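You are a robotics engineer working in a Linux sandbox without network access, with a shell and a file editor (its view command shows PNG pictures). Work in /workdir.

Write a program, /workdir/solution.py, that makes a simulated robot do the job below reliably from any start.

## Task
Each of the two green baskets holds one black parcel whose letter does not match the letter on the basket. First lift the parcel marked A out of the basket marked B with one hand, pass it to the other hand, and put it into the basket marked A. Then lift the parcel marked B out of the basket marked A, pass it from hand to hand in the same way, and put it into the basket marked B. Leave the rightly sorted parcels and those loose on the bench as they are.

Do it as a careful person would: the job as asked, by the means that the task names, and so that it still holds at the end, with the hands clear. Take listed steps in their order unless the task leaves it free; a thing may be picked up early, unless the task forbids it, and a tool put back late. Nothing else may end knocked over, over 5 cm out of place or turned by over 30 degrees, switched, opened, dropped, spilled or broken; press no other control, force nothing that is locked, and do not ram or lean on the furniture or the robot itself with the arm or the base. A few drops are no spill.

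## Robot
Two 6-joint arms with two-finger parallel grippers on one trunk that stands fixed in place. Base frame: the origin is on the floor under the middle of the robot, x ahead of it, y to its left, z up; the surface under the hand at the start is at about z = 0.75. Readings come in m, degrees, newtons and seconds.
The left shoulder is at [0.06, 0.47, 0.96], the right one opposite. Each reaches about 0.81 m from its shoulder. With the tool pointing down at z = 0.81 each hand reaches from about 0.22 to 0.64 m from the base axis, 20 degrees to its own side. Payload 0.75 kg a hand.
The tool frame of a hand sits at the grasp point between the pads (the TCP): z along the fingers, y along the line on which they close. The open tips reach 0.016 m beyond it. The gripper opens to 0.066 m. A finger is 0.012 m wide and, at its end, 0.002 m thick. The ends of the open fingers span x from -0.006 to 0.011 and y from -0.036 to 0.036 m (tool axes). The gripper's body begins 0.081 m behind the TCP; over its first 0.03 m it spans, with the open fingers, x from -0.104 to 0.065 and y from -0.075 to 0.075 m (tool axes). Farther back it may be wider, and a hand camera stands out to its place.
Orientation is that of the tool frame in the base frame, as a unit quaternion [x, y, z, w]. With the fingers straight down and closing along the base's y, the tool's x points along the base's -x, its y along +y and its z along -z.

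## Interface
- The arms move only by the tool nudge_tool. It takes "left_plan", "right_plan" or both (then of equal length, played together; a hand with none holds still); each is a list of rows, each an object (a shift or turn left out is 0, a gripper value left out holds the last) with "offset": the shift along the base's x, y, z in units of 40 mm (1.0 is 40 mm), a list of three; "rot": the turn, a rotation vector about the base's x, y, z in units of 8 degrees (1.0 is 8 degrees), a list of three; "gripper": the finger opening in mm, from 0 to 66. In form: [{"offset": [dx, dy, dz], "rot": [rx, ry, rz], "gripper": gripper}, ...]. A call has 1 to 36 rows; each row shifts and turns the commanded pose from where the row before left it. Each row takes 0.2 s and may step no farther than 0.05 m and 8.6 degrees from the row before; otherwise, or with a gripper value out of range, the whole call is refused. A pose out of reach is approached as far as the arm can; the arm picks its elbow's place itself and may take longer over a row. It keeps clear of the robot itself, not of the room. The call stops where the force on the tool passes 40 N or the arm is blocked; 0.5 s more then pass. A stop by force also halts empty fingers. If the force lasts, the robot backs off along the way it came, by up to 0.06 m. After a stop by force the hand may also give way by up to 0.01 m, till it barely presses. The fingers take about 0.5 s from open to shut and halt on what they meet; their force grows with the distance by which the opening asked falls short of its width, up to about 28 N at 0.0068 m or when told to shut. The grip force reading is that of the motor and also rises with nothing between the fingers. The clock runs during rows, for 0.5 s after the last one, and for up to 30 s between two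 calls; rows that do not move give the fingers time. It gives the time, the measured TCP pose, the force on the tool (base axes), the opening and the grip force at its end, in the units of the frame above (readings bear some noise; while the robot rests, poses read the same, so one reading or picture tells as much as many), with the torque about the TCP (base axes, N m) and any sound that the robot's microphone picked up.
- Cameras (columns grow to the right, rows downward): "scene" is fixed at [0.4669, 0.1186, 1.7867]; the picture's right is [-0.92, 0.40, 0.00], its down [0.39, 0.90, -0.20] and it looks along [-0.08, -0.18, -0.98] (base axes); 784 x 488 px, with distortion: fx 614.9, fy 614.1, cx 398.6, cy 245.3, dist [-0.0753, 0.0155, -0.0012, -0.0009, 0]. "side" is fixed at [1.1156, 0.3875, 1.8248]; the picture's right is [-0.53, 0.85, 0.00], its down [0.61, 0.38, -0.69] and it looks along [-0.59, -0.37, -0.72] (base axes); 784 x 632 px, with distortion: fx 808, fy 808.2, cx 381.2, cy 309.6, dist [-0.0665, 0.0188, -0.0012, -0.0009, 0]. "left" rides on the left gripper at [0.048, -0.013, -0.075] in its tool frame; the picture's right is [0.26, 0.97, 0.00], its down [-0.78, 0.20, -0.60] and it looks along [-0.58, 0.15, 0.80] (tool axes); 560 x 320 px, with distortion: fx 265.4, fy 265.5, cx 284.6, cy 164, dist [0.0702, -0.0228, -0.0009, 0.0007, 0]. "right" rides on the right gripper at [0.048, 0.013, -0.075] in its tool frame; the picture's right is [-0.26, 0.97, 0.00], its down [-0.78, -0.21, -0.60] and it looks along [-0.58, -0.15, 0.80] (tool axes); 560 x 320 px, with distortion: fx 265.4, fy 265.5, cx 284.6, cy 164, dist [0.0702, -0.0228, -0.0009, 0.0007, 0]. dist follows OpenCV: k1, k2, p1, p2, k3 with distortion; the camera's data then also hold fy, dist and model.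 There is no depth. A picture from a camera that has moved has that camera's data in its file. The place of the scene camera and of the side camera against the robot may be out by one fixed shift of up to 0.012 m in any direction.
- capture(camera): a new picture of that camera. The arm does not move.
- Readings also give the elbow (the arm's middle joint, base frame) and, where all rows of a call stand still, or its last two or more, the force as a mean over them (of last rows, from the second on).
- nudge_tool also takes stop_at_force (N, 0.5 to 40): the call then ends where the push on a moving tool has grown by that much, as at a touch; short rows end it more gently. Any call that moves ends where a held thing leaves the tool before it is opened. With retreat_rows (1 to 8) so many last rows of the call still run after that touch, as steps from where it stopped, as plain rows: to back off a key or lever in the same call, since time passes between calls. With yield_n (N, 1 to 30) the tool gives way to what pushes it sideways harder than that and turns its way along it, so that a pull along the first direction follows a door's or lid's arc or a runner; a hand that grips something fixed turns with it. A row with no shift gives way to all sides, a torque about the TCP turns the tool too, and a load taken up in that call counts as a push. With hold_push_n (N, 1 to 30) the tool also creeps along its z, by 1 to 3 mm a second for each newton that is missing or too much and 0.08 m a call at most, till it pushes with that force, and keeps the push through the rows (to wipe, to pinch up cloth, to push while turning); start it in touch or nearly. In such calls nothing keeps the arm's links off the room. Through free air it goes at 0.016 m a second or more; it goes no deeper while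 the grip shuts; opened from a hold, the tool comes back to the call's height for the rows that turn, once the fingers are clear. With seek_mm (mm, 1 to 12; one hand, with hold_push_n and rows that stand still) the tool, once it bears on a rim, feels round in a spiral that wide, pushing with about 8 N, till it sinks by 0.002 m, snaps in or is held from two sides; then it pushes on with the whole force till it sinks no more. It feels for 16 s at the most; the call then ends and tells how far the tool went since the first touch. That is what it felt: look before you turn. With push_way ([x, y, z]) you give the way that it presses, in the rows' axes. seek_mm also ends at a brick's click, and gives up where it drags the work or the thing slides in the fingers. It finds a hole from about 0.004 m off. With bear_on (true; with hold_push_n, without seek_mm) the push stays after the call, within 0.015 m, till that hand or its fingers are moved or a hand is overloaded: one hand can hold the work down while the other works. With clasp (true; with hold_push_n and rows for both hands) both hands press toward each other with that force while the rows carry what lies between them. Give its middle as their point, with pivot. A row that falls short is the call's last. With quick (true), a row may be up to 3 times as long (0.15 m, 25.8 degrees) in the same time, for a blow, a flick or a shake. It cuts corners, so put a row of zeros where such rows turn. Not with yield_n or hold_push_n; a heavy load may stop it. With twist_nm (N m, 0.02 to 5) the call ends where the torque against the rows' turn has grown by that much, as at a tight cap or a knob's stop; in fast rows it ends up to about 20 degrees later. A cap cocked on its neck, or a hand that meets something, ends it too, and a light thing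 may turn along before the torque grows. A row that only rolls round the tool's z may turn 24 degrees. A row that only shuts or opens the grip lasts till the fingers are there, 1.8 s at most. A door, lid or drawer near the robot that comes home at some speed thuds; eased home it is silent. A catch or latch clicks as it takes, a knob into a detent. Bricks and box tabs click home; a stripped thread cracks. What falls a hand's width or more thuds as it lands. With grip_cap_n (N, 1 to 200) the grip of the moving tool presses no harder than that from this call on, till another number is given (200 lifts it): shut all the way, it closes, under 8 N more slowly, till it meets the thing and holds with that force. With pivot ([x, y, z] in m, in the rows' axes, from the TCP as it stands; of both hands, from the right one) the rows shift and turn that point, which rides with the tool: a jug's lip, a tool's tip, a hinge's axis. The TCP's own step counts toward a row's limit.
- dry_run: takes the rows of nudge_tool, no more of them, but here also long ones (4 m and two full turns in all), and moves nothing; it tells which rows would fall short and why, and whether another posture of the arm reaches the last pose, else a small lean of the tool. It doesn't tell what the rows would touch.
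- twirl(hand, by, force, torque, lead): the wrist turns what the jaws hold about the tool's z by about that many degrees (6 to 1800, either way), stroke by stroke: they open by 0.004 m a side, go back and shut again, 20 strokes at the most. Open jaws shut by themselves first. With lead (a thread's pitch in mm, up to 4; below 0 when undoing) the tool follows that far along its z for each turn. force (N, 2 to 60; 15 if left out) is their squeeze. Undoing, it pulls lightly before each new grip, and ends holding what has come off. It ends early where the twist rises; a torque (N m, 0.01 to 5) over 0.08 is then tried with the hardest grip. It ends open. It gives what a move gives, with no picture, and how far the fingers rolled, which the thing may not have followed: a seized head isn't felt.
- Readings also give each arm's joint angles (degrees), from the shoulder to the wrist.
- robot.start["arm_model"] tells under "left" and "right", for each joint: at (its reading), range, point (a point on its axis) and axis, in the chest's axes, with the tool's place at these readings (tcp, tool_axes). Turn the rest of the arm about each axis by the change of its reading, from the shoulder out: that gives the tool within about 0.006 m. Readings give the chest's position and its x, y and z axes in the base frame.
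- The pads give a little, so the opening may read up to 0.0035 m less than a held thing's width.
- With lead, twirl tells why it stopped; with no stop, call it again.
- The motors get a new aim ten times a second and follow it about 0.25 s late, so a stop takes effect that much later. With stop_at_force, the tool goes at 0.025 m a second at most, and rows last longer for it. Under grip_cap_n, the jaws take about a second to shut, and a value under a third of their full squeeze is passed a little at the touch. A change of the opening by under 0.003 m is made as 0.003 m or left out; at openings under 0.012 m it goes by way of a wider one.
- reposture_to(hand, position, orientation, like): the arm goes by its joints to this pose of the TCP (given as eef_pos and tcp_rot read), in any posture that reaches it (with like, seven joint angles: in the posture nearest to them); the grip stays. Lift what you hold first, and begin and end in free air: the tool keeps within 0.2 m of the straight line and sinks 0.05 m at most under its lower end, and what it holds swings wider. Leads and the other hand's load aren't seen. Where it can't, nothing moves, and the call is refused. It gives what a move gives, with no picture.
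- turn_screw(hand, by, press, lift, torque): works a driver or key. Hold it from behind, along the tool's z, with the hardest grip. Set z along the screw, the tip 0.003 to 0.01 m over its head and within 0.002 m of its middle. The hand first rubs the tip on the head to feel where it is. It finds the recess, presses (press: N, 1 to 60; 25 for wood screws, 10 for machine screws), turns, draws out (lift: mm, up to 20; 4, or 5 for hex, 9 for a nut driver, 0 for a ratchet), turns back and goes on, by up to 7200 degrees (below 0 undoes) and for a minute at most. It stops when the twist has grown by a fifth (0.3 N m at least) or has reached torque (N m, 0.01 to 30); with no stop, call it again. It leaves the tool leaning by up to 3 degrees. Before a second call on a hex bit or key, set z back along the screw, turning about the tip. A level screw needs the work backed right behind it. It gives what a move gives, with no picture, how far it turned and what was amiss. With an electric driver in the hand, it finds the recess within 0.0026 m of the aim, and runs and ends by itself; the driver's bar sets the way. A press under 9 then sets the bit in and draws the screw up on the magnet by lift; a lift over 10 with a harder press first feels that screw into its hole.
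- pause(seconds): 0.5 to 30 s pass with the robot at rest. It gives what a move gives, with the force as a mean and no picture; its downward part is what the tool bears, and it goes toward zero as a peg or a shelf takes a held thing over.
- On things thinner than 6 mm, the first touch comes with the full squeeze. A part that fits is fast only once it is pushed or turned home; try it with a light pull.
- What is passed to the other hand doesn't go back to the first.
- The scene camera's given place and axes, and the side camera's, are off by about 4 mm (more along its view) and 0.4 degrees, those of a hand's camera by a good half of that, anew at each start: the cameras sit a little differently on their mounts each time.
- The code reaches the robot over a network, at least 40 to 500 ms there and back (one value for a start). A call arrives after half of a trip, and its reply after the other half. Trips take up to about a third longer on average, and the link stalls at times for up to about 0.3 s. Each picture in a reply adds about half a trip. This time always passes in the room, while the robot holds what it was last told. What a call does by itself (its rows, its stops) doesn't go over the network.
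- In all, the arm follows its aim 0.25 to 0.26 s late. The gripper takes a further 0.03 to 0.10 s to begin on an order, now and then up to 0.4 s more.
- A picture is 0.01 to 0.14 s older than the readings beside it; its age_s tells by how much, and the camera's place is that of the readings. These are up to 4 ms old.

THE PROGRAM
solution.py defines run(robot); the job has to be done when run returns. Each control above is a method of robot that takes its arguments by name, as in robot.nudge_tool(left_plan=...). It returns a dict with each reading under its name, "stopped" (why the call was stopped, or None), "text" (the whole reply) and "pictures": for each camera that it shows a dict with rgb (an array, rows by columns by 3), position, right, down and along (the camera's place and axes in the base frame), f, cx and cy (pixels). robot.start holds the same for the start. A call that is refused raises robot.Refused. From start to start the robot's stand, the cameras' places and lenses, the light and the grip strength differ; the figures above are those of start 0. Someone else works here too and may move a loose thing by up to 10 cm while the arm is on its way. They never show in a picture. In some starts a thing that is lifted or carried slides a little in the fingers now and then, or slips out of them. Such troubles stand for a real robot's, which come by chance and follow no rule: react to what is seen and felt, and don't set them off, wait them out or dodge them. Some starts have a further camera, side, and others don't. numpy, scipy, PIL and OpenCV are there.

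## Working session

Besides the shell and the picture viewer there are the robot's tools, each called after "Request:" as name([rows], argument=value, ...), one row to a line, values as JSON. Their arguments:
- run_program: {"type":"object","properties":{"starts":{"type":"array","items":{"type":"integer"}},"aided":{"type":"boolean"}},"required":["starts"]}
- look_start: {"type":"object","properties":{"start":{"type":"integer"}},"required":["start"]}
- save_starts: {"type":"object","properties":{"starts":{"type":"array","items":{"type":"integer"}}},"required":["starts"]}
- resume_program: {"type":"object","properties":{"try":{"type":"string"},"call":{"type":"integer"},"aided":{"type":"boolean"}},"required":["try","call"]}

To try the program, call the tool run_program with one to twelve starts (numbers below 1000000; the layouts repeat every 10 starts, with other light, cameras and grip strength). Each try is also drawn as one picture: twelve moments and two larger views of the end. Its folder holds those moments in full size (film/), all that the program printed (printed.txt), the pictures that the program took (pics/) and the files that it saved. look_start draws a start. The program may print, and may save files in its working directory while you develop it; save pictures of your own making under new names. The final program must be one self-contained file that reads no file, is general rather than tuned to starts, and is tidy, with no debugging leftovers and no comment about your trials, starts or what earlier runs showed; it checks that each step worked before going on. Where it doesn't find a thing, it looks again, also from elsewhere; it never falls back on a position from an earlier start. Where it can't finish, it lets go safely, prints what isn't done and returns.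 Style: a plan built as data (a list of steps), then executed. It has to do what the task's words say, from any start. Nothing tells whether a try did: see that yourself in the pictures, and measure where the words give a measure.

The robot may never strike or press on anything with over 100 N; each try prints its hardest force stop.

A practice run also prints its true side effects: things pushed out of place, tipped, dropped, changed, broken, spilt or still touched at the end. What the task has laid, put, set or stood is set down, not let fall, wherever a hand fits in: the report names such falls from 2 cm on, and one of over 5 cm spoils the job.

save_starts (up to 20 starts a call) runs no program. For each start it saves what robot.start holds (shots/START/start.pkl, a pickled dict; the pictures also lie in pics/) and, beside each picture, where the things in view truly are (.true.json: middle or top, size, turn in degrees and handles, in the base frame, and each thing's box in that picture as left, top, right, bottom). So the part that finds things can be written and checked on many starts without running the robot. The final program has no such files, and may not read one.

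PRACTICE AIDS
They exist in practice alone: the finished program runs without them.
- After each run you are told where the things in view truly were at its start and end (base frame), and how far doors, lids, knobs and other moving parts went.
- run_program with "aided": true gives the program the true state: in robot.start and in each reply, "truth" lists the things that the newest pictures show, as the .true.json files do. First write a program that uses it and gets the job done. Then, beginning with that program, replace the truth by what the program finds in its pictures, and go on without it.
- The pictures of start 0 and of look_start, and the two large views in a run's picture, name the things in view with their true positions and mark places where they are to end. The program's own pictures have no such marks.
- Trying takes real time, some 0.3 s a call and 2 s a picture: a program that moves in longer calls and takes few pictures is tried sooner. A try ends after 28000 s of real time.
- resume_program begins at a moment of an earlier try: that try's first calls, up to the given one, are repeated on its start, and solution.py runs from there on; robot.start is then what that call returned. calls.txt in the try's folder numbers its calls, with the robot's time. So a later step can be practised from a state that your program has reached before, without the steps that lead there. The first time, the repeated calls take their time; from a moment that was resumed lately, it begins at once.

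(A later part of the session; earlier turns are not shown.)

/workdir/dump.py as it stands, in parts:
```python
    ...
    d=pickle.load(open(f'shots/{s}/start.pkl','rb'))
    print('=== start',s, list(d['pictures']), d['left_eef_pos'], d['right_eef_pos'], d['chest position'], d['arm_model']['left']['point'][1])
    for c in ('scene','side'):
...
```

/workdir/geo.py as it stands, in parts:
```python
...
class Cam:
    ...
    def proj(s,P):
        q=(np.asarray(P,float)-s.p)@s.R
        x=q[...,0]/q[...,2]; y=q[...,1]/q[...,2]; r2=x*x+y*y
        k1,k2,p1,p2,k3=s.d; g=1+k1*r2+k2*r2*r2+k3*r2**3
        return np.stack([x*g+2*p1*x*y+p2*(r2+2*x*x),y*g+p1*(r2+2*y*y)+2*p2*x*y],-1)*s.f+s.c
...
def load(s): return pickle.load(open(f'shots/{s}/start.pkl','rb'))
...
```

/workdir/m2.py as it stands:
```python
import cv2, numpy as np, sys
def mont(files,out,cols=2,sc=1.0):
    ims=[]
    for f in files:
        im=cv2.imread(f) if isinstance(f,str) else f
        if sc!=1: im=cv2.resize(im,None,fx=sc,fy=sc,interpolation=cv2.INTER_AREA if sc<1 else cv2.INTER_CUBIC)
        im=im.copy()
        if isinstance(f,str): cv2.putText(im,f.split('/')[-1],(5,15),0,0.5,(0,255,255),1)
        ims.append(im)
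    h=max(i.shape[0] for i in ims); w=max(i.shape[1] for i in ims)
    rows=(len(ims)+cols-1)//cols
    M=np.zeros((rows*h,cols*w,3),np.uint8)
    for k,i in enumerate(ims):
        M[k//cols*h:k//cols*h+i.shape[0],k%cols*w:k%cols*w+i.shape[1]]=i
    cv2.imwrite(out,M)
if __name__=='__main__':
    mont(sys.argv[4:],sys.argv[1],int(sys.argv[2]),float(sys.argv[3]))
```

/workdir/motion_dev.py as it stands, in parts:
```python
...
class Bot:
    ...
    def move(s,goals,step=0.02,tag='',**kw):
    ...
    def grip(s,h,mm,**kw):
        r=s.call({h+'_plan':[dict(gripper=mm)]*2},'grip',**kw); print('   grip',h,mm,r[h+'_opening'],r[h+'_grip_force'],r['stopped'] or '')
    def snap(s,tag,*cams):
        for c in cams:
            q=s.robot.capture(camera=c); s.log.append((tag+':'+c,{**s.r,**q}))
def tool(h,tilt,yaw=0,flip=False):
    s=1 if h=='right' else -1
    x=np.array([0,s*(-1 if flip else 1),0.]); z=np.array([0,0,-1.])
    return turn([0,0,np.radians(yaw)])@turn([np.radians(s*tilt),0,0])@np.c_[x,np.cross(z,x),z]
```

```bash
cd /workdir; for s in 0 1 3; do echo == $s; grep -E "^(at|gripped|lifted|DROP)|lift |   at |grip right 0" runs/006_start$s/out.txt | head -8| cut -c1-200; done; echo; grep -vE "^   (home|above|pre|rpre|away)" runs/006_start2/out.txt | cut -c1-130 | head -48
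```

```text
== 0
   at right err [-0.7  0.1 -0.7] [ 0.  -0.3 -0.6] F [3.9 2.  4.1] open 0.0659  []
at [0.42, -0.13, 0.77] -90.0 0 [0.754, 0.787] t 12.3
   grip right 0 0.0456 28.1 
gripped [0.419, -0.129, 0.77] -91.0 0 [0.754, 0.787] t 14.2
   lift right err [  3.1   2.2 -48.6] [-0.2 -0.2  0.6] F [-6.1 -5.7 -1.6] open 0.0 stopped in row 7 (right hand): the held thing left the tool; the commanded pose is now the measured one []
lifted [0.419, -0.125, 0.77] -91.0 0 [0.754, 0.787] t 17.1
DROP
   at left err [-2.5  1.3 -1.1] [ 0.1  0.2 -0.1] F [-5.3  5.2  2.8] open 0.0659  []
== 1
   at right err [-1.  -0.1 -0.6] [ 0.1  0.6 -0.4] F [-12.   -9.1   5.7] open 0.0659  []
at [0.42, -0.18, 0.77] -90.0 0 [0.754, 0.787] t 12.3
   grip right 0 0.0458 33.1 
gripped [0.421, -0.18, 0.77] -90.0 0 [0.754, 0.787] t 13.6
   lift right err [ 4.   2.1 -0.7] [-0.2  0.   0.2] F [2.7 1.9 1.1] open 0.0 stopped in row 10 (right hand): the held thing left the tool; the commanded pose is now the measured one []
lifted [0.457, -0.152, 0.77] -8.0 180 [0.754, 0.787] t 16.8
DROP
   at left err [-1.6 -0.9  0.1] [-0.2  0.1  0.3] F [ 3.8 -3.   5.7] open 0.0659  []
== 3
   at right err [0.2 0.3 0.6] [-0.1  0.1  0.2] F [2.5 2.4 4.7] open 0.066  []
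at [0.42, -0.13, 0.77] -90.0 0 [0.754, 0.787] t 12.1
   grip right 0 0.0458 33.6 
gripped [0.42, -0.13, 0.77] -90.0 0 [0.753, 0.787] t 13.9
   lift right err [  1.    2.3 -55.8] [-0.2  0.  -0.2] F [4.1 3.3 1.5] open 0.0 stopped in row 7 (right hand): the held thing left the tool; the commanded pose is now the measured one []
lifted [0.418, -0.122, 0.77] -87.0 0 [0.754, 0.787] t 16.4
DROP
   at left err [-2.1  2.8 -0.5] [ 0.4 -0.2  0.6] F [-4.3  4.6  3. ] open 0.066  []

   grip left 66 0.066 0.0 
   grip right 66 0.066 0.1 
first [0.37, -0.13, 0.77] -90.0 0 [0.754, 0.787] t 4.7
before [0.37, -0.13, 0.77] -90.0 0 [0.754, 0.787] t 8.7
pre [0.37, -0.13, 0.77] -90.0 0 [0.754, 0.787] t 10.6
pre2 [0.37, -0.13, 0.77] -90.0 0 [0.754, 0.787] t 11.8
   at right err [-0.9 -2.7 -1.3] [-0.2  0.1  0.4] F [2.2 3.2 4.8] open 0.066  []
at [0.37, -0.13, 0.77] -90.0 0 [0.754, 0.787] t 13.5
   grip right 0 0.0455 33.2 
gripped [0.37, -0.13, 0.77] -90.0 0 [0.754, 0.787] t 15.4
   lift right err [3.8 5.  1.3] [ 0.1 -0.2  0. ] F [ 1.7  0.1 -8.5] open 0.0455  []
lifted [0.376, -0.123, 0.913] -91.0 0 [0.897, 0.93] t 18.2
   hand right err [-1.6 -1.4 -4.8] [-0.1  0.2  0. ] F [-13.2 -11.5  -2.3] open 0.0455  []
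hand [0.411, -0.089, 0.913] -91.0 0 [0.897, 0.93] t 19.6
rpre [0.411, -0.089, 0.913] -91.0 0 [0.897, 0.93] t 22.2
rpre [0.411, -0.089, 0.913] -91.0 0 [0.897, 0.93] t 23.8
   rat left err [-0.1 -0.1 -2.9] [-0.1  0.3  0.2] F [-13.9  16.9   1.5] open 0.066  []
rat [0.411, -0.089, 0.913] -91.0 0 [0.897, 0.93] t 25.8
   grip left 0 0.0428 32.9 
both [0.409, -0.088, 0.913] -90.0 0 [0.897, 0.93] t 28.1
   grip right 66 0.0655 0.0 
passed [0.407, -0.09, 0.913] -90.0 0 [0.897, 0.93] t 29.3
away [0.407, -0.09, 0.913] -90.0 0 [0.897, 0.93] t 30.9
away [0.407, -0.09, 0.913] -90.0 0 [0.897, 0.93] t 34.7
   over left err [-1.9 -3.2  2.4] [-0.3  0.4 -0.9] F [-23.2  13.8  -5. ] open 0.0428  []
over [0.503, 0.087, 0.935] -90.0 25 [0.896, 0.973] t 38.1
   down left err [-1.7  3.6 -1.8] [-0.3  0.2 -0.5] F [ 4.2 -3.7  4.5] open 0.0428  []
down [0.501, 0.093, 0.822] -91.0 25 [0.784, 0.86] t 41.3
   down left err [-0.8 -1.4 -0.7] [-0.1 -0.   0.3] F [-17.   13.4   3.2] open 0.0428  []
down [0.502, 0.088, 0.803] -90.0 25 [0.765, 0.841] t 42.4
   down left err [ 0.3 -0.6  2. ] [ 0.1 -0.2 -0.1] F [-13.1   7.8   4.3] open 0.0428  []
down [0.503, 0.089, 0.795] -91.0 25 [0.757, 0.834] t 43.4
   down left err [1.3 0.1 3.6] [-0.3 -0.6  0.1] F [ 5.9 -3.1  7.1] open 0.0428  []
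down [0.504, 0.089, 0.789] -90.0 23 [0.752, 0.825] t 44.4
   down left err [1.2 1.3 0.7] [-0.2  0.2 -0. ] F [-18.8  10.6   8.2] open 0.0426  []
down [0.503, 0.091, 0.782] -91.0 14 [0.752, 0.812] t 45.4
   down left err [ 3.3 -1.1  6.8] [-0.6 -0.7  0. ] F [ 0.9  1.3 14.2] open 0.0425  []
down [0.505, 0.088, 0.78] -91.0 11 [0.752, 0.807] t 46.6
   down left err [ 3.8 -1.7 14.2] [-0.6 -0.9  0.1] F [-9.2  8.4 24.8] open 0.0425  []
down [0.506, 0.088, 0.78] -91.0 11 [0.752, 0.807] t 47.6
   grip left 66 0.0649 0.0 
released [0.51, 0.087, 0.77] -89.0 0 [0.754, 0.787] t 49.2
   up left err [ -4.6   5.5 -26.8] [2.  2.1 0.4] F [ 0.   0.8 -8.1] open 0.0655  []
up [0.507, 0.09, 0.77] -87.0 0 [0.754, 0.787] t 52.1
   grip left 66 0.0655 0.0 
   grip right 66 0.0655 0.1 
first [0.428, 0.109, 0.775] -91.0 0 [0.754, 0.796] t 58.1
before [0.428, 0.109, 0.775] -91.0 0 [0.754, 0.796] t 62.2
```

```bash
cd /workdir; cat motion_dev.py - > solution.py <<'E'
import builtins
OUT=open('out.txt','w')
def print(*a): builtins.print(*a,file=OUT,flush=True)
def run(robot):
    b=Bot(robot)
    name='11 by 5 by 3'; g='right'; Z=np.array([0,0,1.])
    def tr(name):
        return [t for t in b.r['truth'] if t['name'].startswith(name)][0]
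    def rep(tag):
        t=tr(name); print(tag,t['centre'],t['yaw'],t['tilt'],t['foot_top_z'],'t',b.r['time_s'],b.r.get('stopped'),[l for l in b.r['text'].split('\n') if not l.startswith(('left','right','chest','time','stopped','taken'))])
    for off in (0.0,0.032,0.032):
        b.grip(g,66); t=tr(name); yaw=(t['yaw']+90+90)%180-90
        if abs(yaw)>50: break
        R=tool(g,0,yaw); c=np.array(t['centre']); G=c-off*R[:,0]+0.004*Z
        b.move({g:(G+0.15*Z,R)},tag='above')
        b.move({g:(G+0.04*Z,R)},tag='pre'); rep('pre')
        b.move({g:(G,R)},step=0.01,tag='at'); rep('at')
        b.grip(g,0); rep('gripped')
        b.move({g:(G+0.14*Z,R)},step=0.015,tag='lift'); rep('lifted')
        if b.arms[g].opening<0.02: b.snap('drop','scene',g); continue
        b.move({g:(G+0.14*Z+[0.03,0,0],R)},step=0.015,tag='carry'); rep('carried')
        if b.arms[g].opening<0.02: continue
        b.move({g:(G+0.14*Z,R)},step=0.015,tag='carry'); rep('carried')
        if b.arms[g].opening<0.02: continue
        b.move({g:(G-0.003*Z,R)},step=0.015,tag='down'); rep('down')
    pickle.dump(b.log,open('log.pkl','wb'))
E
```

```text
(no output)
```

Request:
run_program(starts=[0,1,3], aided=true)

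```text
start 0: the program ran to its end; ended at 44 s after 26 calls; force stops 0; side effects: parcel is still touched; parcel was dropped, not set down; 11 by 5 by 3 cm boxed parcel was let fall 11 cm into its place; picture: runs/007_start0/film.png
truly, at the start (base frame, m): 11 by 5 by 3 cm boxed parcel middle [0.42, -0.13, 0.77], turned -90.0 degrees; basket middle [0.48, 0.13, 0.799], turned -90.0 degrees; 11 by 5 by 4 cm bundled parcel middle [0.47, 0.11, 0.775], turned -90.0 degrees; basket middle [0.48, -0.151, 0.8], turned -90.0 degrees; 11 by 7 by 5 cm bundled parcel middle [0.371, 0.081, 0.778], turned -91.0 degrees; parcel scale tare button middle [0.364, 0.305, 0.769], slid to -0.0 (shut 0.0, open 0.002); 13 by 7 by 5 cm bundled parcel middle [0.55, -0.192, 0.778], turned -92.0 degrees; 8 by 6 by 3 cm boxed parcel middle [0.575, 0.185, 0.767], turned -90.0 degrees; parcel scale middle [0.45, 0.36, 0.759], turned -90.0 degrees; 13 by 6 by 4 cm bundled parcel middle [0.576, -0.391, 0.772], turned -62.0 degrees
truly, at the end (base frame, m): 11 by 5 by 3 cm boxed parcel middle [0.384, -0.123, 0.771], turned -66.0 degrees; basket middle [0.48, 0.13, 0.799], turned -90.0 degrees; 11 by 5 by 4 cm bundled parcel middle [0.47, 0.11, 0.775], turned -90.0 degrees; basket middle [0.477, -0.151, 0.8], turned -90.0 degrees; 13 by 7 by 5 cm bundled parcel middle [0.55, -0.191, 0.778], turned -91.0 degrees; 11 by 7 by 5 cm bundled parcel middle [0.371, 0.081, 0.778], turned -91.0 degrees; 13 by 6 by 4 cm bundled parcel middle [0.576, -0.391, 0.772], turned -62.0 degrees; parcel scale tare button middle [0.364, 0.305, 0.769], slid to -0.0 (shut 0.0, open 0.002); 8 by 6 by 2 cm boxed parcel middle [0.742, -0.184, 0.761], turned -56.0 degrees; 11 by 7 by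 3 cm soft parcel middle [0.682, -0.364, 0.763], turned -133.0 degrees; 8 by 6 by 3 cm boxed parcel middle [0.575, 0.185, 0.767], turned -90.0 degrees; parcel scale middle [0.45, 0.36, 0.759], turned -90.0 degrees
truly, parts that move: parcel scale tare button slides from 0 (shut) to 2 (open) mm: -0 at the start, -0 to -0 on the way, -0 at the end

start 1: the program ran to its end; ended at 49 s after 27 calls; force stops 0; side effects: parcel is still touched; picture: runs/007_start1/film.png
truly, at the start (base frame, m): 11 by 5 by 3 cm boxed parcel middle [0.42, -0.18, 0.77], turned -90.0 degrees; basket middle [0.48, 0.08, 0.799], turned -90.0 degrees; 11 by 5 by 4 cm bundled parcel middle [0.47, 0.06, 0.775], turned -90.0 degrees; basket middle [0.48, -0.201, 0.8], turned -90.0 degrees; 11 by 7 by 5 cm bundled parcel middle [0.371, 0.031, 0.778], turned -91.0 degrees; parcel scale tare button middle [0.364, 0.255, 0.769], slid to -0.0 (shut 0.0, open 0.002); 13 by 7 by 5 cm bundled parcel middle [0.55, -0.242, 0.778], turned -92.0 degrees; 8 by 6 by 3 cm boxed parcel middle [0.575, 0.135, 0.767], turned -90.0 degrees; parcel scale middle [0.45, 0.31, 0.759], turned -90.0 degrees; 13 by 6 by 4 cm bundled parcel middle [0.576, -0.441, 0.772], turned -62.0 degrees
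truly, at the end (base frame, m): 11 by 5 by 3 cm boxed parcel middle [0.407, -0.183, 0.77], turned -89.0 degrees; basket middle [0.48, 0.08, 0.799], turned -90.0 degrees; 11 by 5 by 4 cm bundled parcel middle [0.47, 0.06, 0.775], turned -90.0 degrees; basket middle [0.48, -0.201, 0.8], turned -90.0 degrees; 13 by 7 by 5 cm bundled parcel middle [0.55, -0.242, 0.778], turned -92.0 degrees; 11 by 7 by 5 cm bundled parcel middle [0.371, 0.031, 0.778], turned -91.0 degrees; 13 by 6 by 4 cm bundled parcel middle [0.576, -0.441, 0.772], turned -62.0 degrees; parcel scale tare button middle [0.364, 0.255, 0.769], slid to -0.0 (shut 0.0, open 0.002); 8 by 6 by 2 cm boxed parcel middle [0.742, -0.234, 0.761], turned -56.0 degrees; 11 by 7 by 3 cm soft parcel middle [0.682, -0.414, 0.763], turned -133.0 degrees; 8 by 6 by 3 cm boxed parcel middle [0.575, 0.135, 0.767], turned -90.0 degrees; parcel scale middle [0.45, 0.31, 0.759], turned -90.0 degrees; 10 by 8 by 4 cm soft parcel middle [0.65, -0.593, 0.768], turned -55.0 degrees
truly, parts that move: parcel scale tare button slides from 0 (shut) to 2 (open) mm: -0 at the start, -0 to -0 on the way, -0 at the end

start 3: the program ran to its end; ended at 42 s after 26 calls; force stops 0; side effects: parcel is still touched; picture: runs/007_start3/film.png
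truly, at the start (base frame, m): 11 by 5 by 3 cm boxed parcel middle [0.42, -0.13, 0.77], turned -90.0 degrees; basket middle [0.48, 0.13, 0.799], turned -90.0 degrees; 11 by 5 by 4 cm bundled parcel middle [0.47, 0.11, 0.775], turned -90.0 degrees; basket middle [0.48, -0.151, 0.8], turned -90.0 degrees; 11 by 7 by 5 cm bundled parcel middle [0.371, 0.081, 0.778], turned -91.0 degrees; parcel scale tare button middle [0.364, 0.305, 0.769], slid to -0.0 (shut 0.0, open 0.002); 13 by 7 by 5 cm bundled parcel middle [0.55, -0.192, 0.778], turned -92.0 degrees; 8 by 6 by 3 cm boxed parcel middle [0.575, 0.185, 0.767], turned -90.0 degrees; parcel scale middle [0.45, 0.36, 0.759], turned -90.0 degrees; 13 by 6 by 4 cm bundled parcel middle [0.576, -0.391, 0.772], turned -62.0 degrees
truly, at the end (base frame, m): 11 by 5 by 3 cm boxed parcel middle [0.433, -0.18, 0.771], turned -89.0 degrees; basket middle [0.48, 0.13, 0.799], turned -90.0 degrees; 11 by 5 by 4 cm bundled parcel middle [0.47, 0.11, 0.775], turned -90.0 degrees; basket middle [0.48, -0.151, 0.8], turned -90.0 degrees; 13 by 7 by 5 cm bundled parcel middle [0.55, -0.192, 0.778], turned -92.0 degrees; 13 by 6 by 4 cm bundled parcel middle [0.576, -0.391, 0.772], turned -62.0 degrees; 11 by 7 by 5 cm bundled parcel middle [0.371, 0.081, 0.778], turned -91.0 degrees; 11 by 7 by 3 cm soft parcel middle [0.682, -0.364, 0.763], turned -133.0 degrees; 8 by 6 by 2 cm boxed parcel middle [0.742, -0.184, 0.761], turned -56.0 degrees; parcel scale tare button middle [0.364, 0.305, 0.769], slid to -0.0 (shut 0.0, open 0.002); 8 by 6 by 3 cm boxed parcel middle [0.575, 0.185, 0.767], turned -90.0 degrees; parcel scale middle [0.45, 0.36, 0.759], turned -90.0 degrees; 10 by 8 by 4 cm soft parcel middle [0.65, -0.543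, 0.768], turned -55.0 degrees; 9 by 7 by 4 cm soft parcel middle [0.731, -0.48, 0.783], turned -23.0 degrees; 14 by 6 by 1 cm boxed parcel middle [0.782, -0.417, 0.755], turned -129.0 degrees; 10 by 4 by 3 cm boxed parcel middle [0.794, -0.411, 0.772], turned -126.0 degrees
truly, parts that move: parcel scale tare button slides from 0 (shut) to 2 (open) mm: -0 at the start, -0 to -0 on the way, -0 at the end
```

```bash
cd /workdir; for s in 0 1 3; do echo == $s; grep -E "^(gripped|lifted|carried|down)" runs/007_start$s/out.txt | cut -c1-260; done
```

```text
== 0
gripped [0.418, -0.13, 0.77] -90.0 0 [0.754, 0.787] t 9.5 None []
lifted [0.392, -0.119, 0.77] -67.0 180 [0.754, 0.787] t 12.8 stopped in row 10 (right hand): the held thing left the tool; the commanded pose is now the measured one []
gripped [0.392, -0.119, 0.77] -67.0 180 [0.754, 0.787] t 21.3 None []
lifted [0.394, -0.115, 0.908] -67.0 180 [0.891, 0.925] t 23.9 None []
carried [0.418, -0.119, 0.91] -66.0 180 [0.894, 0.927] t 25.0 None []
carried [0.391, -0.117, 0.91] -67.0 179 [0.893, 0.927] t 26.0 None []
down [0.389, -0.121, 0.77] -67.0 180 [0.754, 0.787] t 28.6 None []
gripped [0.389, -0.12, 0.77] -67.0 180 [0.754, 0.787] t 37.0 None []
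lifted [0.39, -0.117, 0.91] -66.0 179 [0.893, 0.927] t 39.6 None []
carried [0.415, -0.12, 0.914] -66.0 179 [0.897, 0.931] t 40.6 None []
carried [0.388, -0.118, 0.913] -66.0 180 [0.896, 0.93] t 41.7 None []
down [0.384, -0.123, 0.771] -66.0 180 [0.755, 0.788] t 44.4 None []
== 1
gripped [0.419, -0.18, 0.77] -90.0 0 [0.754, 0.787] t 9.8 None []
lifted [0.423, -0.177, 0.908] -90.0 0 [0.891, 0.924] t 12.4 None []
carried [0.45, -0.18, 0.91] -90.0 1 [0.893, 0.927] t 13.4 None []
carried [0.423, -0.178, 0.913] -90.0 0 [0.896, 0.93] t 14.4 None []
down [0.415, -0.181, 0.77] -89.0 0 [0.754, 0.787] t 16.9 None []
gripped [0.415, -0.18, 0.77] -89.0 0 [0.754, 0.787] t 25.8 None []
lifted [0.418, -0.177, 0.91] -89.0 0 [0.893, 0.926] t 28.4 None []
carried [0.444, -0.179, 0.911] -89.0 0 [0.894, 0.928] t 29.3 None []
carried [0.418, -0.18, 0.914] -90.0 1 [0.897, 0.931] t 30.3 None []
down [0.411, -0.181, 0.77] -89.0 0 [0.754, 0.787] t 32.9 None []
gripped [0.41, -0.18, 0.77] -89.0 0 [0.754, 0.787] t 42.1 None []
lifted [0.415, -0.178, 0.91] -89.0 0 [0.893, 0.927] t 44.7 None []
carried [0.441, -0.181, 0.91] -89.0 0 [0.893, 0.927] t 45.7 None []
carried [0.414, -0.179, 0.914] -89.0 0 [0.897, 0.931] t 46.7 None []
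down [0.407, -0.183, 0.77] -89.0 0 [0.754, 0.787] t 49.2 None []
== 3
gripped [0.42, -0.13, 0.77] -90.0 0 [0.754, 0.787] t 9.4 None []
lifted [0.424, -0.129, 0.905] -90.0 1 [0.888, 0.923] t 12.0 None []
carried [0.449, -0.132, 0.91] -90.0 0 [0.894, 0.927] t 13.0 None []
carried [0.422, -0.13, 0.91] -90.0 0 [0.893, 0.927] t 14.0 None []
down [0.417, -0.133, 0.77] -90.0 0 [0.754, 0.787] t 16.6 None []
gripped [0.444, -0.174, 0.77] -90.0 1 [0.753, 0.787] t 25.0 None []
lifted [0.438, -0.178, 0.77] -88.0 0 [0.754, 0.787] t 27.2 None []
gripped [0.438, -0.178, 0.77] -89.0 0 [0.754, 0.787] t 35.1 None []
lifted [0.439, -0.177, 0.907] -89.0 1 [0.89, 0.924] t 37.8 None []
carried [0.468, -0.176, 0.91] -89.0 0 [0.894, 0.927] t 38.7 None []
carried [0.441, -0.175, 0.914] -89.0 0 [0.897, 0.931] t 39.7 None []
down [0.433, -0.18, 0.771] -89.0 0 [0.754, 0.788] t 42.3 None []
```

```bash
cd /workdir; sed -n 15,32p runs/007_start3/out.txt | cut -c1-200; grep -vE "^   (home|above|pre|rpre|away)" runs/006_start2/out.txt | cut -c1-130 | tail -22;  tail -9 runs/006_start0/out.txt | cut -c1-200
```

```text
   down right err [-3.4 -2.1  3.3] [ 0.2 -0.1 -0.2] F [4.6 2.7 8.6] open 0.0458  []
down [0.417, -0.133, 0.77] -90.0 0 [0.754, 0.787] t 16.6 None []
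   grip right 66 0.0658 0.0 
   above right err [ 2.8  2.6 -2. ] [ 0.3 -0.2 -0.3] F [-1.6 -0.9 -9.3] open 0.0658  []
   pre right err [-1.1 -4.1  1.9] [-0.2  0.1  0.2] F [0.5 1.5 5. ] open 0.0658  []
pre [0.445, -0.185, 0.77] -90.0 0 [0.754, 0.787] t 21.8 None []
   at right err [ 8.3  5.9 25.8] [ 1.9 -2.7 -1. ] F [ 0.8  0.2 29.6] open 0.0653  []
at [0.453, -0.177, 0.77] -91.0 0 [0.753, 0.787] t 23.4 None []
   grip right 0 0.0 25.9 
gripped [0.444, -0.174, 0.77] -90.0 1 [0.753, 0.787] t 25.0 None []
   lift right err [ -6.6  -6.5 -27.8] [-2.4  2.7  0.2] F [-1.8 -1.4 -9.1] open 0.0  []
lifted [0.438, -0.178, 0.77] -88.0 0 [0.754, 0.787] t 27.2 None []
   grip right 66 0.0658 0.0 
   above right err [0.1 1.3 0.2] [ 0.   0.  -0.1] F [14.  10.8 -2.4] open 0.0658  []
   pre right err [-2.5 -1.9  2.4] [ 0.2  0.  -0.1] F [2.9 2.7 5.1] open 0.0658  []
pre [0.438, -0.178, 0.77] -88.0 0 [0.754, 0.787] t 31.8 None []
   at right err [-0.4 -1.2 -1.1] [ 0.2  0.  -0.1] F [2.8 2.8 3.8] open 0.0658  []
at [0.438, -0.178, 0.77] -88.0 0 [0.754, 0.787] t 33.4 None []
away [0.413, 0.088, 0.915] -91.0 1 [0.894, 0.937] t 83.5
away [0.413, 0.088, 0.915] -91.0 0 [0.894, 0.936] t 87.5
   over right err [0.9 2.4 8.7] [0.5 0.2 0.4] F [11.8 10.9 -2.8] open 0.0493  []
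over [0.381, -0.121, 0.94] -91.0 25 [0.898, 0.982] t 91.2
   down right err [-4.1 -4.1 -1.8] [-0.1  0.1  0.1] F [1.7 1.7 4.9] open 0.0493  []
down [0.375, -0.126, 0.82] -91.0 25 [0.778, 0.862] t 94.4
   down right err [ 0.2 -0.5 -0.3] [-0.   0.1  0. ] F [-9.7 -5.9  2.8] open 0.0493  []
down [0.379, -0.122, 0.802] -91.0 25 [0.76, 0.844] t 95.5
   down right err [ 0.7 -0.9 -0.2] [ 0.  -0.2 -0.6] F [2.8 0.8 5. ] open 0.0493  []
down [0.38, -0.122, 0.792] -92.0 25 [0.75, 0.834] t 96.5
   down right err [1.4 1.8 1.6] [ 0.3 -0.1 -0. ] F [-8.5 -7.1  5.5] open 0.0493  []
down [0.38, -0.119, 0.787] -91.0 19 [0.749, 0.824] t 97.5
   down right err [0.  0.8 0.3] [0.2 0.  0. ] F [2.4 0.8 6.5] open 0.0493  []
down [0.378, -0.12, 0.781] -91.0 9 [0.752, 0.81] t 98.5
   down right err [-1.5 -1.1 -0.1] [-0.3  0.3  0.1] F [0.6 0.3 5.6] open 0.0493  []
down [0.377, -0.122, 0.775] -90.0 1 [0.753, 0.797] t 99.5
   down right err [1.2 1.8 7. ] [ 0.5 -0.5 -0. ] F [-3.8 -5.7 19. ] open 0.0493  []
down [0.379, -0.12, 0.775] -90.0 0 [0.754, 0.796] t 100.6
   grip right 66 0.066 0.1 
released [0.379, -0.119, 0.775] -91.0 0 [0.754, 0.796] t 103.0
   up right err [-0.2 -1.3 -7.5] [-0.6 -0.   0.2] F [-0.6  0.1 -8.3] open 0.066  []
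up [0.379, -0.119, 0.775] -91.0 0 [0.754, 0.796] t 106.0
   down right err [1.  2.5 6. ] [ 0.4 -0.1 -0.2] F [-12.8  -8.4  13.3] open 0.0495  []
down [0.435, -0.121, 0.808] -92.0 3 [0.786, 0.83] t 63.4
   down right err [ 3.1  4.1 13.6] [ 1.3 -1.2 -0.2] F [ 0.1 -0.6 26.1] open 0.0495  []
down [0.437, -0.119, 0.807] -92.0 0 [0.786, 0.828] t 64.4
   down right err [ 3.8  5.2 17.5] [ 1.5 -1.5 -0. ] F [-4.6 -2.   0.7] open 0.0491 stopped in row 3 (right hand): the force on the tool passed its limit at 40 N (the readings are from after the stop);
down [0.438, -0.119, 0.807] -92.0 1 [0.786, 0.829] t 65.9
DROP
    left err [0. 0. 0.] [0. 0. 0.] F [-3.   2.1 -3.4] open 0.0659  []
    right err [7.5 4.4 5.6] [ 0.2 -0.6 -0.1] F [ 0.4 -0.2 -9.3] open 0.0491  []
```

```bash
cd /workdir; python3 - <<'E'
import pickle, numpy as np
from m2 import mont
L=pickle.load(open('runs/006_start2/log.pkl','rb'))
ims=[]
for tag,r in L:
    if ':' in tag and tag.split(':')[1] in('left','right') and tag.split(':')[0] in ('at','hand','rpre','rpre2','rat','over'):
        import cv2
        im=r['pictures'][tag.split(':')[1]]['rgb'][:,:,::-1].copy(); cv2.putText(im,tag,(5,15),0,0.5,(0,255,255),1); ims.append(im)
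mont(ims,'view/a.png',3,1)
ims=[]
for tag,r in L:
    if tag in ('rat:side','down:side'):
        im=(255*(r['pictures']['side']['rgb'][130:480,150:650,::-1]/255.)**0.55).astype(np.uint8); ims.append(im)
mont(ims,'view/b.png',2,1.5)
E
```

```text
(no output)
```

View /workdir/view/a.png

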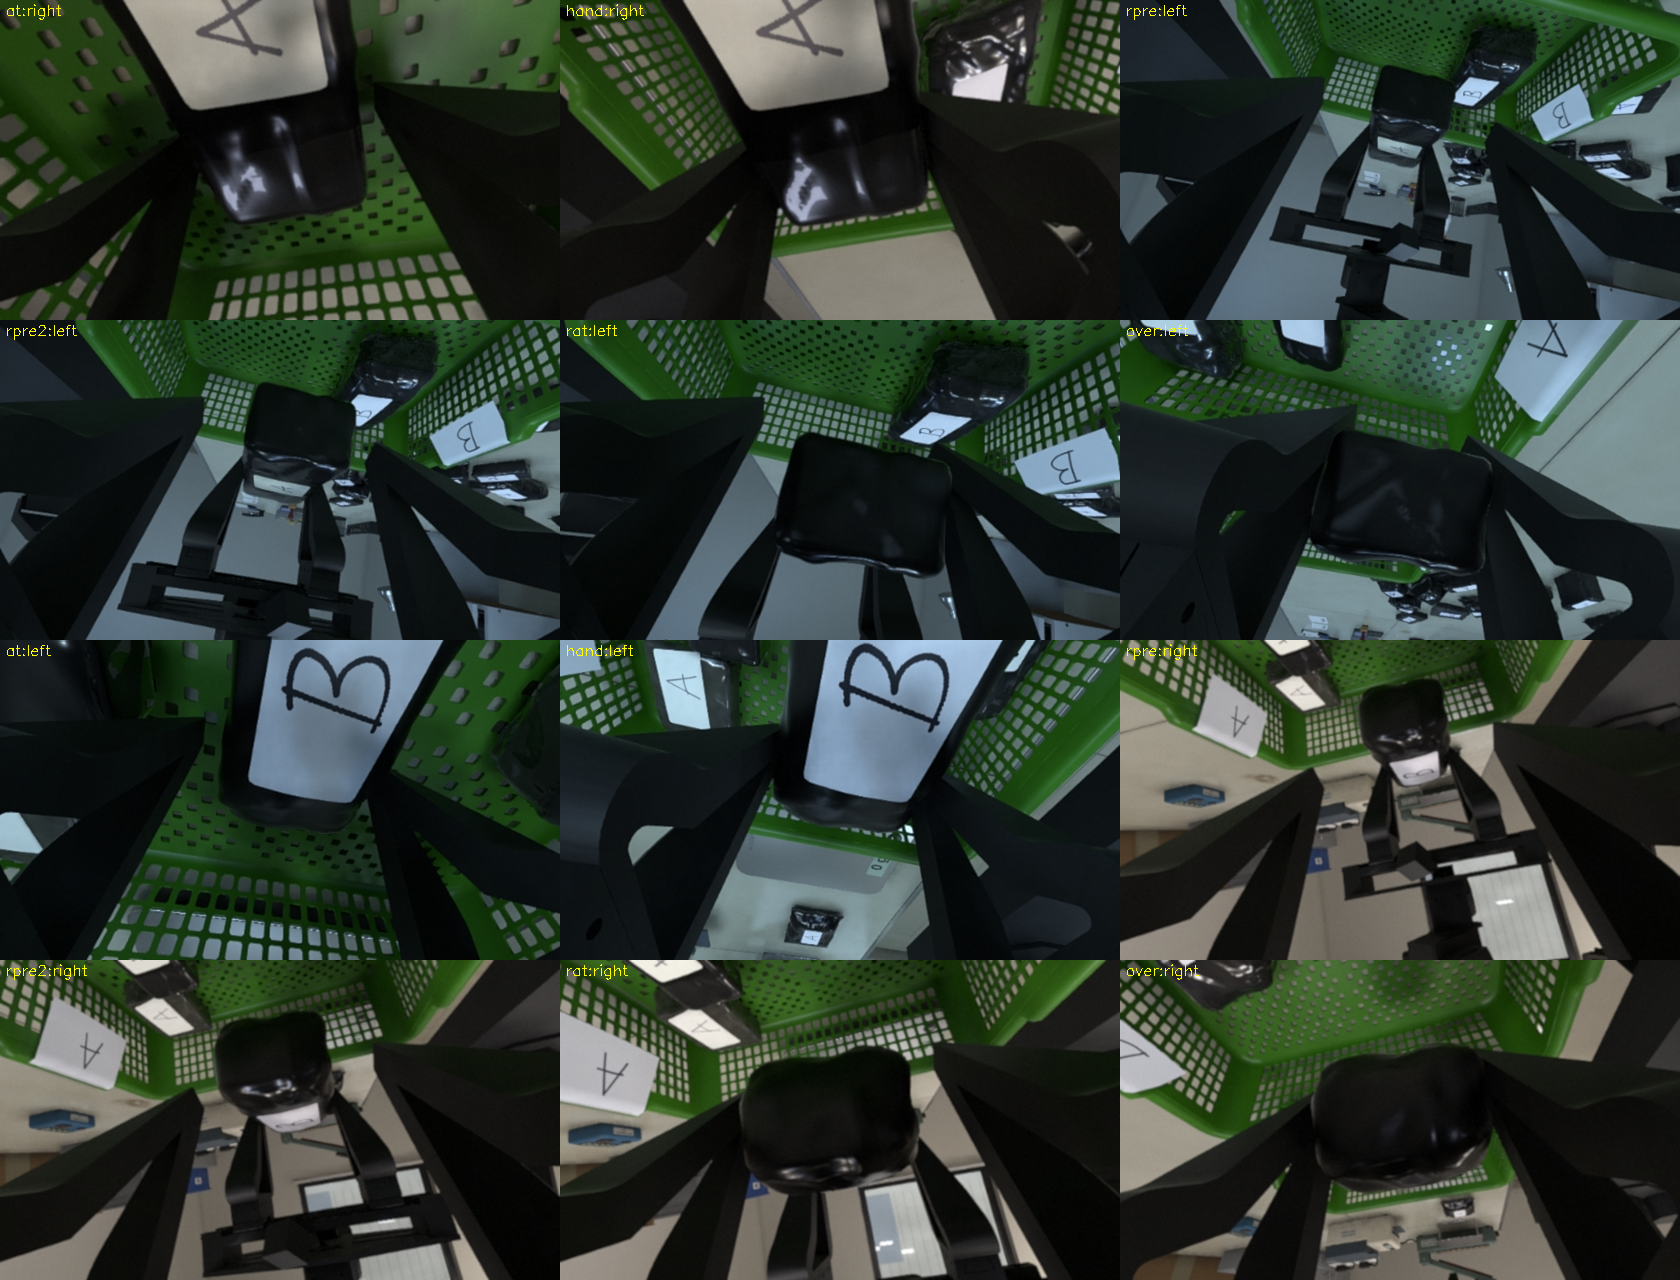

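```bash
cd /workdir; cat motion_dev.py - > solution.py <<'E'
import builtins
OUT=open('out.txt','w')
def print(*a): builtins.print(*a,file=OUT,flush=True)
def run(robot):
    b=Bot(robot)
    b.move({'left':(np.array([0.35,0.35,1.0]),tool('left',0,-90))})
    def fr(z,x): z=np.array(z,float); x=np.array(x,float); return np.c_[x,np.cross(z,x),z]
    P=np.array([0.62,0.0,1.0])
    b.move({'right':(np.array([0.5,-0.1,1.0]),tool('right',45,0,True))})
    for i,R in enumerate((fr([0,1,0],[0,0,-1]),fr([0,1,0],[-1,0,0]))):
        P=np.array([0.50,0.10,1.03])
        b.move({'right':(P,R)}); b.snap(f'p{i}','scene','side')
        b.grip('right',46); b.snap(f'q{i}','scene'); b.grip('right',66)
    b.move({'right':(np.array([0.5,-0.1,1.0]),tool('right',45,0,True))})
    b.move({'right':(np.array([0.35,-0.3,1.0]),tool('right',0,90))})
    b.snap('bg','scene')
    for mm in (66,56,50,46,30,0):
        b.grip('right',mm); b.grip('left',mm); b.snap(f'f{mm}','right','left')
    pickle.dump(b.log,open('log.pkl','wb'))
E
```

```text
(no output)
```

Request:
run_program(starts=[16])

```text
start 16: the program ran to its end; ended at 41 s after 41 calls; force stops 0; side effects: none; picture: runs/008_start16/film.png
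truly, at the start (base frame, m): 11 by 5 by 3 cm boxed parcel middle [0.42, -0.13, 0.77], turned -90.0 degrees; basket middle [0.48, 0.13, 0.799], turned -90.0 degrees; 11 by 5 by 4 cm bundled parcel middle [0.47, 0.11, 0.775], turned -90.0 degrees; basket middle [0.48, -0.151, 0.8], turned -90.0 degrees; 11 by 7 by 5 cm bundled parcel middle [0.371, 0.081, 0.778], turned -91.0 degrees; parcel scale tare button middle [0.364, 0.305, 0.769], slid to -0.0 (shut 0.0, open 0.002); 8 by 6 by 3 cm boxed parcel middle [0.575, 0.185, 0.767], turned -90.0 degrees; parcel scale middle [0.45, 0.36, 0.759], turned -90.0 degrees; 13 by 7 by 5 cm bundled parcel middle [0.55, -0.192, 0.778], turned -92.0 degrees
truly, at the end (base frame, m): 11 by 5 by 3 cm boxed parcel middle [0.42, -0.13, 0.77], turned -90.0 degrees; basket middle [0.48, 0.13, 0.799], turned -90.0 degrees; 11 by 5 by 4 cm bundled parcel middle [0.47, 0.11, 0.775], turned -90.0 degrees; basket middle [0.48, -0.151, 0.8], turned -90.0 degrees; parcel scale tare button middle [0.364, 0.305, 0.769], slid to -0.0 (shut 0.0, open 0.002); parcel scale middle [0.45, 0.36, 0.759], turned -90.0 degrees; 13 by 7 by 5 cm bundled parcel middle [0.55, -0.192, 0.778], turned -92.0 degrees; 13 by 6 by 4 cm bundled parcel middle [0.576, -0.391, 0.772], turned -62.0 degrees; unsealed soft mailer middle [0.42, 0.618, 0.765], turned -90.0 degrees; 11 by 7 by 5 cm bundled parcel middle [0.371, 0.081, 0.778], turned -91.0 degrees; 8 by 6 by 3 cm boxed parcel middle [0.575, 0.185, 0.767], turned -90.0 degrees; 11 by 7 by 3 cm soft parcel middle [0.682, -0.364, 0.763], turned -133.0 degrees; label printer print key middle [0.652, 0.6, 0.833], slid to -0.0 (shut 0.0, open 0.002)
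truly, parts that move: parcel scale tare button slides from 0 (shut) to 2 (open) mm: -0 at the start, -0 to -0 on the way, -0 at the end; label printer print key slides from 0 (shut) to 2 (open) mm: -0 at the start, -0 to -0 on the way, -0 at the end
```

```bash
cd /workdir; cat runs/008_start16/out.txt | head -8| cut -c1-150; python3 - <<'E'
from geo import *
from m2 import mont
L=dict(pickle.load(open('runs/008_start16/log.pkl','rb')))
ims=[]
for tag,ax in (('p0:scene',1),('p1:scene',0)):
    r=L[tag]; c=Cam(r['pictures']['scene']); p=np.array(r['right_eef_pos']); R=Rot.from_quat(r['right_tcp_rot']).as_matrix()
    res=0.0004
    U,W=np.meshgrid(np.arange(-0.14,0.14,res),np.arange(-0.26,0.04,res))
    P=p+U[...,None]*R[:,ax]+W[...,None]*R[:,2]
    uv=c.proj(P).astype(np.float32); im=cv2.remap(c.rgb,uv[...,0],uv[...,1],cv2.INTER_CUBIC)[:,:,::-1]
    im=np.clip(255*(im/150.)**0.6,0,255).astype(np.uint8).copy()
    for u in np.arange(-0.14,0.14,0.02):
        x=int(round((u+0.14)/res)); cv2.line(im,(x,0),(x,750),(0,0,255) if abs(u)<1e-6 else (200,120,0),1); cv2.putText(im,'%d'%round(u*1000),(x+2,12),0,0.4,(0,255,255))
    for w in np.arange(-0.26,0.04,0.02):
        y=int(round((w+0.26)/res)); cv2.line(im,(0,y),(700,y),(0,0,255) if abs(w)<1e-6 else (200,120,0),1); cv2.putText(im,'%d'%round(w*1000),(2,y-2),0,0.4,(0,255,255))
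    print((c.p-p)@R)
    ims.append(im)
mont(ims,'view/a.png',2,1)
E
```

```text
    left err [-1.8 -0.2  2.8] [-0.2 -0.1 -0.3] F [14.  -6.8  4.8] open 0.0661  []
    right err [-0.1 -2.2 -9.5] [-0.4  2.3  0.4] F [-17.4  -7.7  -3.8] open 0.0661  []
    right err [-2.1  3.8 -8.1] [-0.7 -0.1 -0.3] F [-17.6 -16.6   2. ] open 0.0661  []
   grip right 46 0.046 0.0 
   grip right 66 0.0661 0.1 
    right err [ 2.5 -0.9 -0.2] [-1.5 -0.5 -1.5] F [19.5 17.8 -5.3] open 0.0661  []
   grip right 46 0.046 0.0 
   grip right 66 0.0661 0.1 
[-0.76926791 -0.01109641 -0.14728222]
[-0.01420039  0.75938227 -0.152548  ]
```

View /workdir/view/a.png

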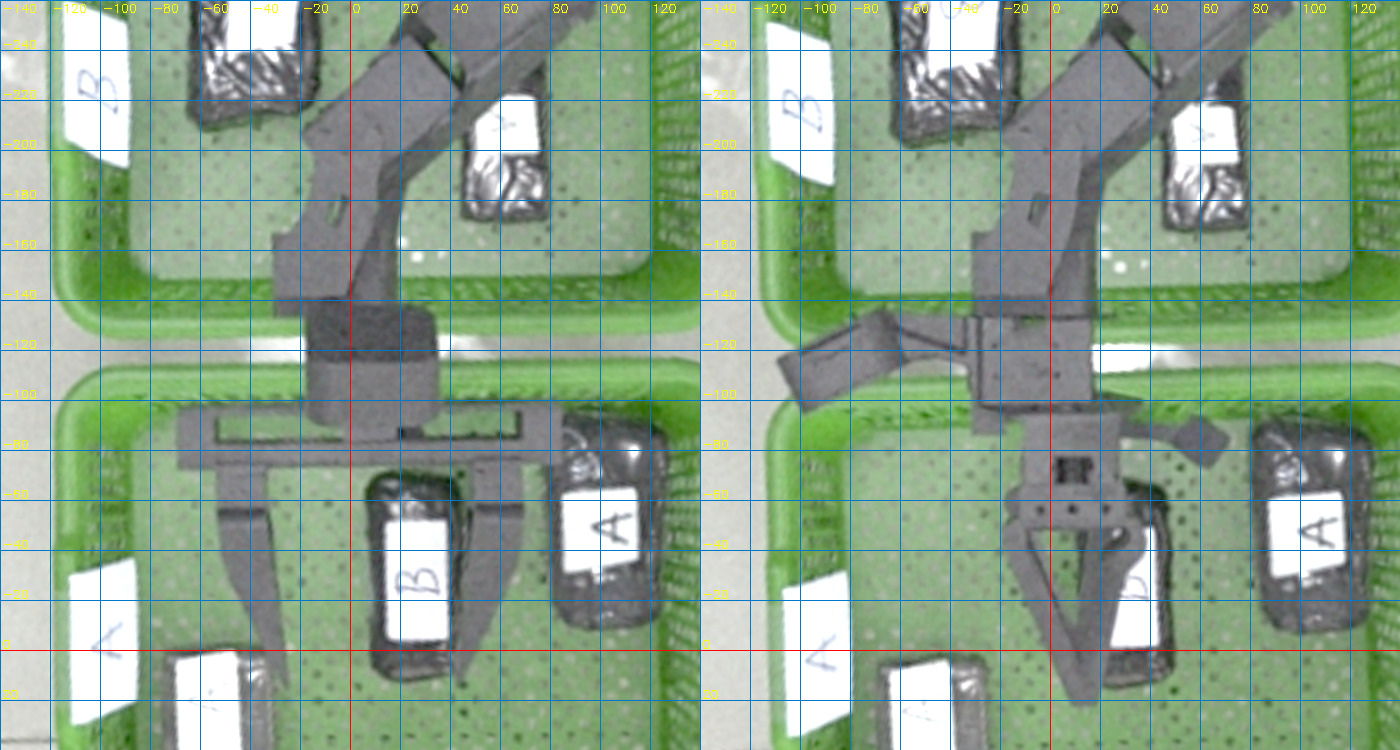

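```bash
cd /workdir; cat > seg_dev.py <<'E'
import numpy as np, cv2
def ramp(x,lo,hi): return np.clip((x-lo)/(hi-lo),0,1)
def colour_maps(rgb):
    im=cv2.GaussianBlur(rgb.astype(np.float32),(0,0),0.7)
    r,g,b=im.transpose(2,0,1)
    vivid=(g>1.25*r+4)&(g>1.25*b+4)
    pale=~vivid&(im.min(2)>0.65*im.max(2))&(g>np.percentile(g,50))
    gain=np.median(im[pale],0) if pale.sum()>200 else np.ones(3)
    im=im*(gain.mean()/gain).astype(np.float32)
    r,g,b=im.transpose(2,0,1)
    excess=g-(r+b)/2
    level=np.median(g[vivid]); e0=np.median(excess[vivid])
    green=ramp(excess/e0,0.15,0.45)*ramp(excess/(g+1),0.05,0.15)
    light=ramp(im.mean(2)/level,0.85,1.25)
    dark=1-np.maximum(green,light)
    return green,dark,im.mean(2)/level
E
python3 - <<'E'
from geo import *
from seg_dev import *
from m2 import mont
ims=[]
L=dict(pickle.load(open('runs/006_start2/log.pkl','rb')))
pics=[load(4)['pictures']['scene']['rgb'][130:450,130:690],load(3)['pictures']['scene']['rgb'][100:420,50:610],load(5)['pictures']['left']['rgb'],load(9)['pictures']['right']['rgb'],L['rpre2:left']['pictures']['left']['rgb'],L['pre:left']['pictures']['left']['rgb'],L['rpre:right']['pictures']['right']['rgb'],L['pre:right']['pictures']['right']['rgb']]
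for p in pics:
    g,d,v=colour_maps(p)
    ims.append(p[:,:,::-1]); ims.append((np.dstack([1-np.maximum(g,d),g*0.6+(1-np.maximum(g,d)),np.maximum(d*0.5,1-np.maximum(g,d))]).clip(0,1)*255).astype(np.uint8))
mont(ims,'view/a.png',4,0.8)
import os
print({(round(load(s)['pictures'][h]['f']),round(load(s)['pictures'][h]['cx'])) for s in os.listdir('shots') for h in ('left','right')})
E
```

```text
{(265, 285)}
```

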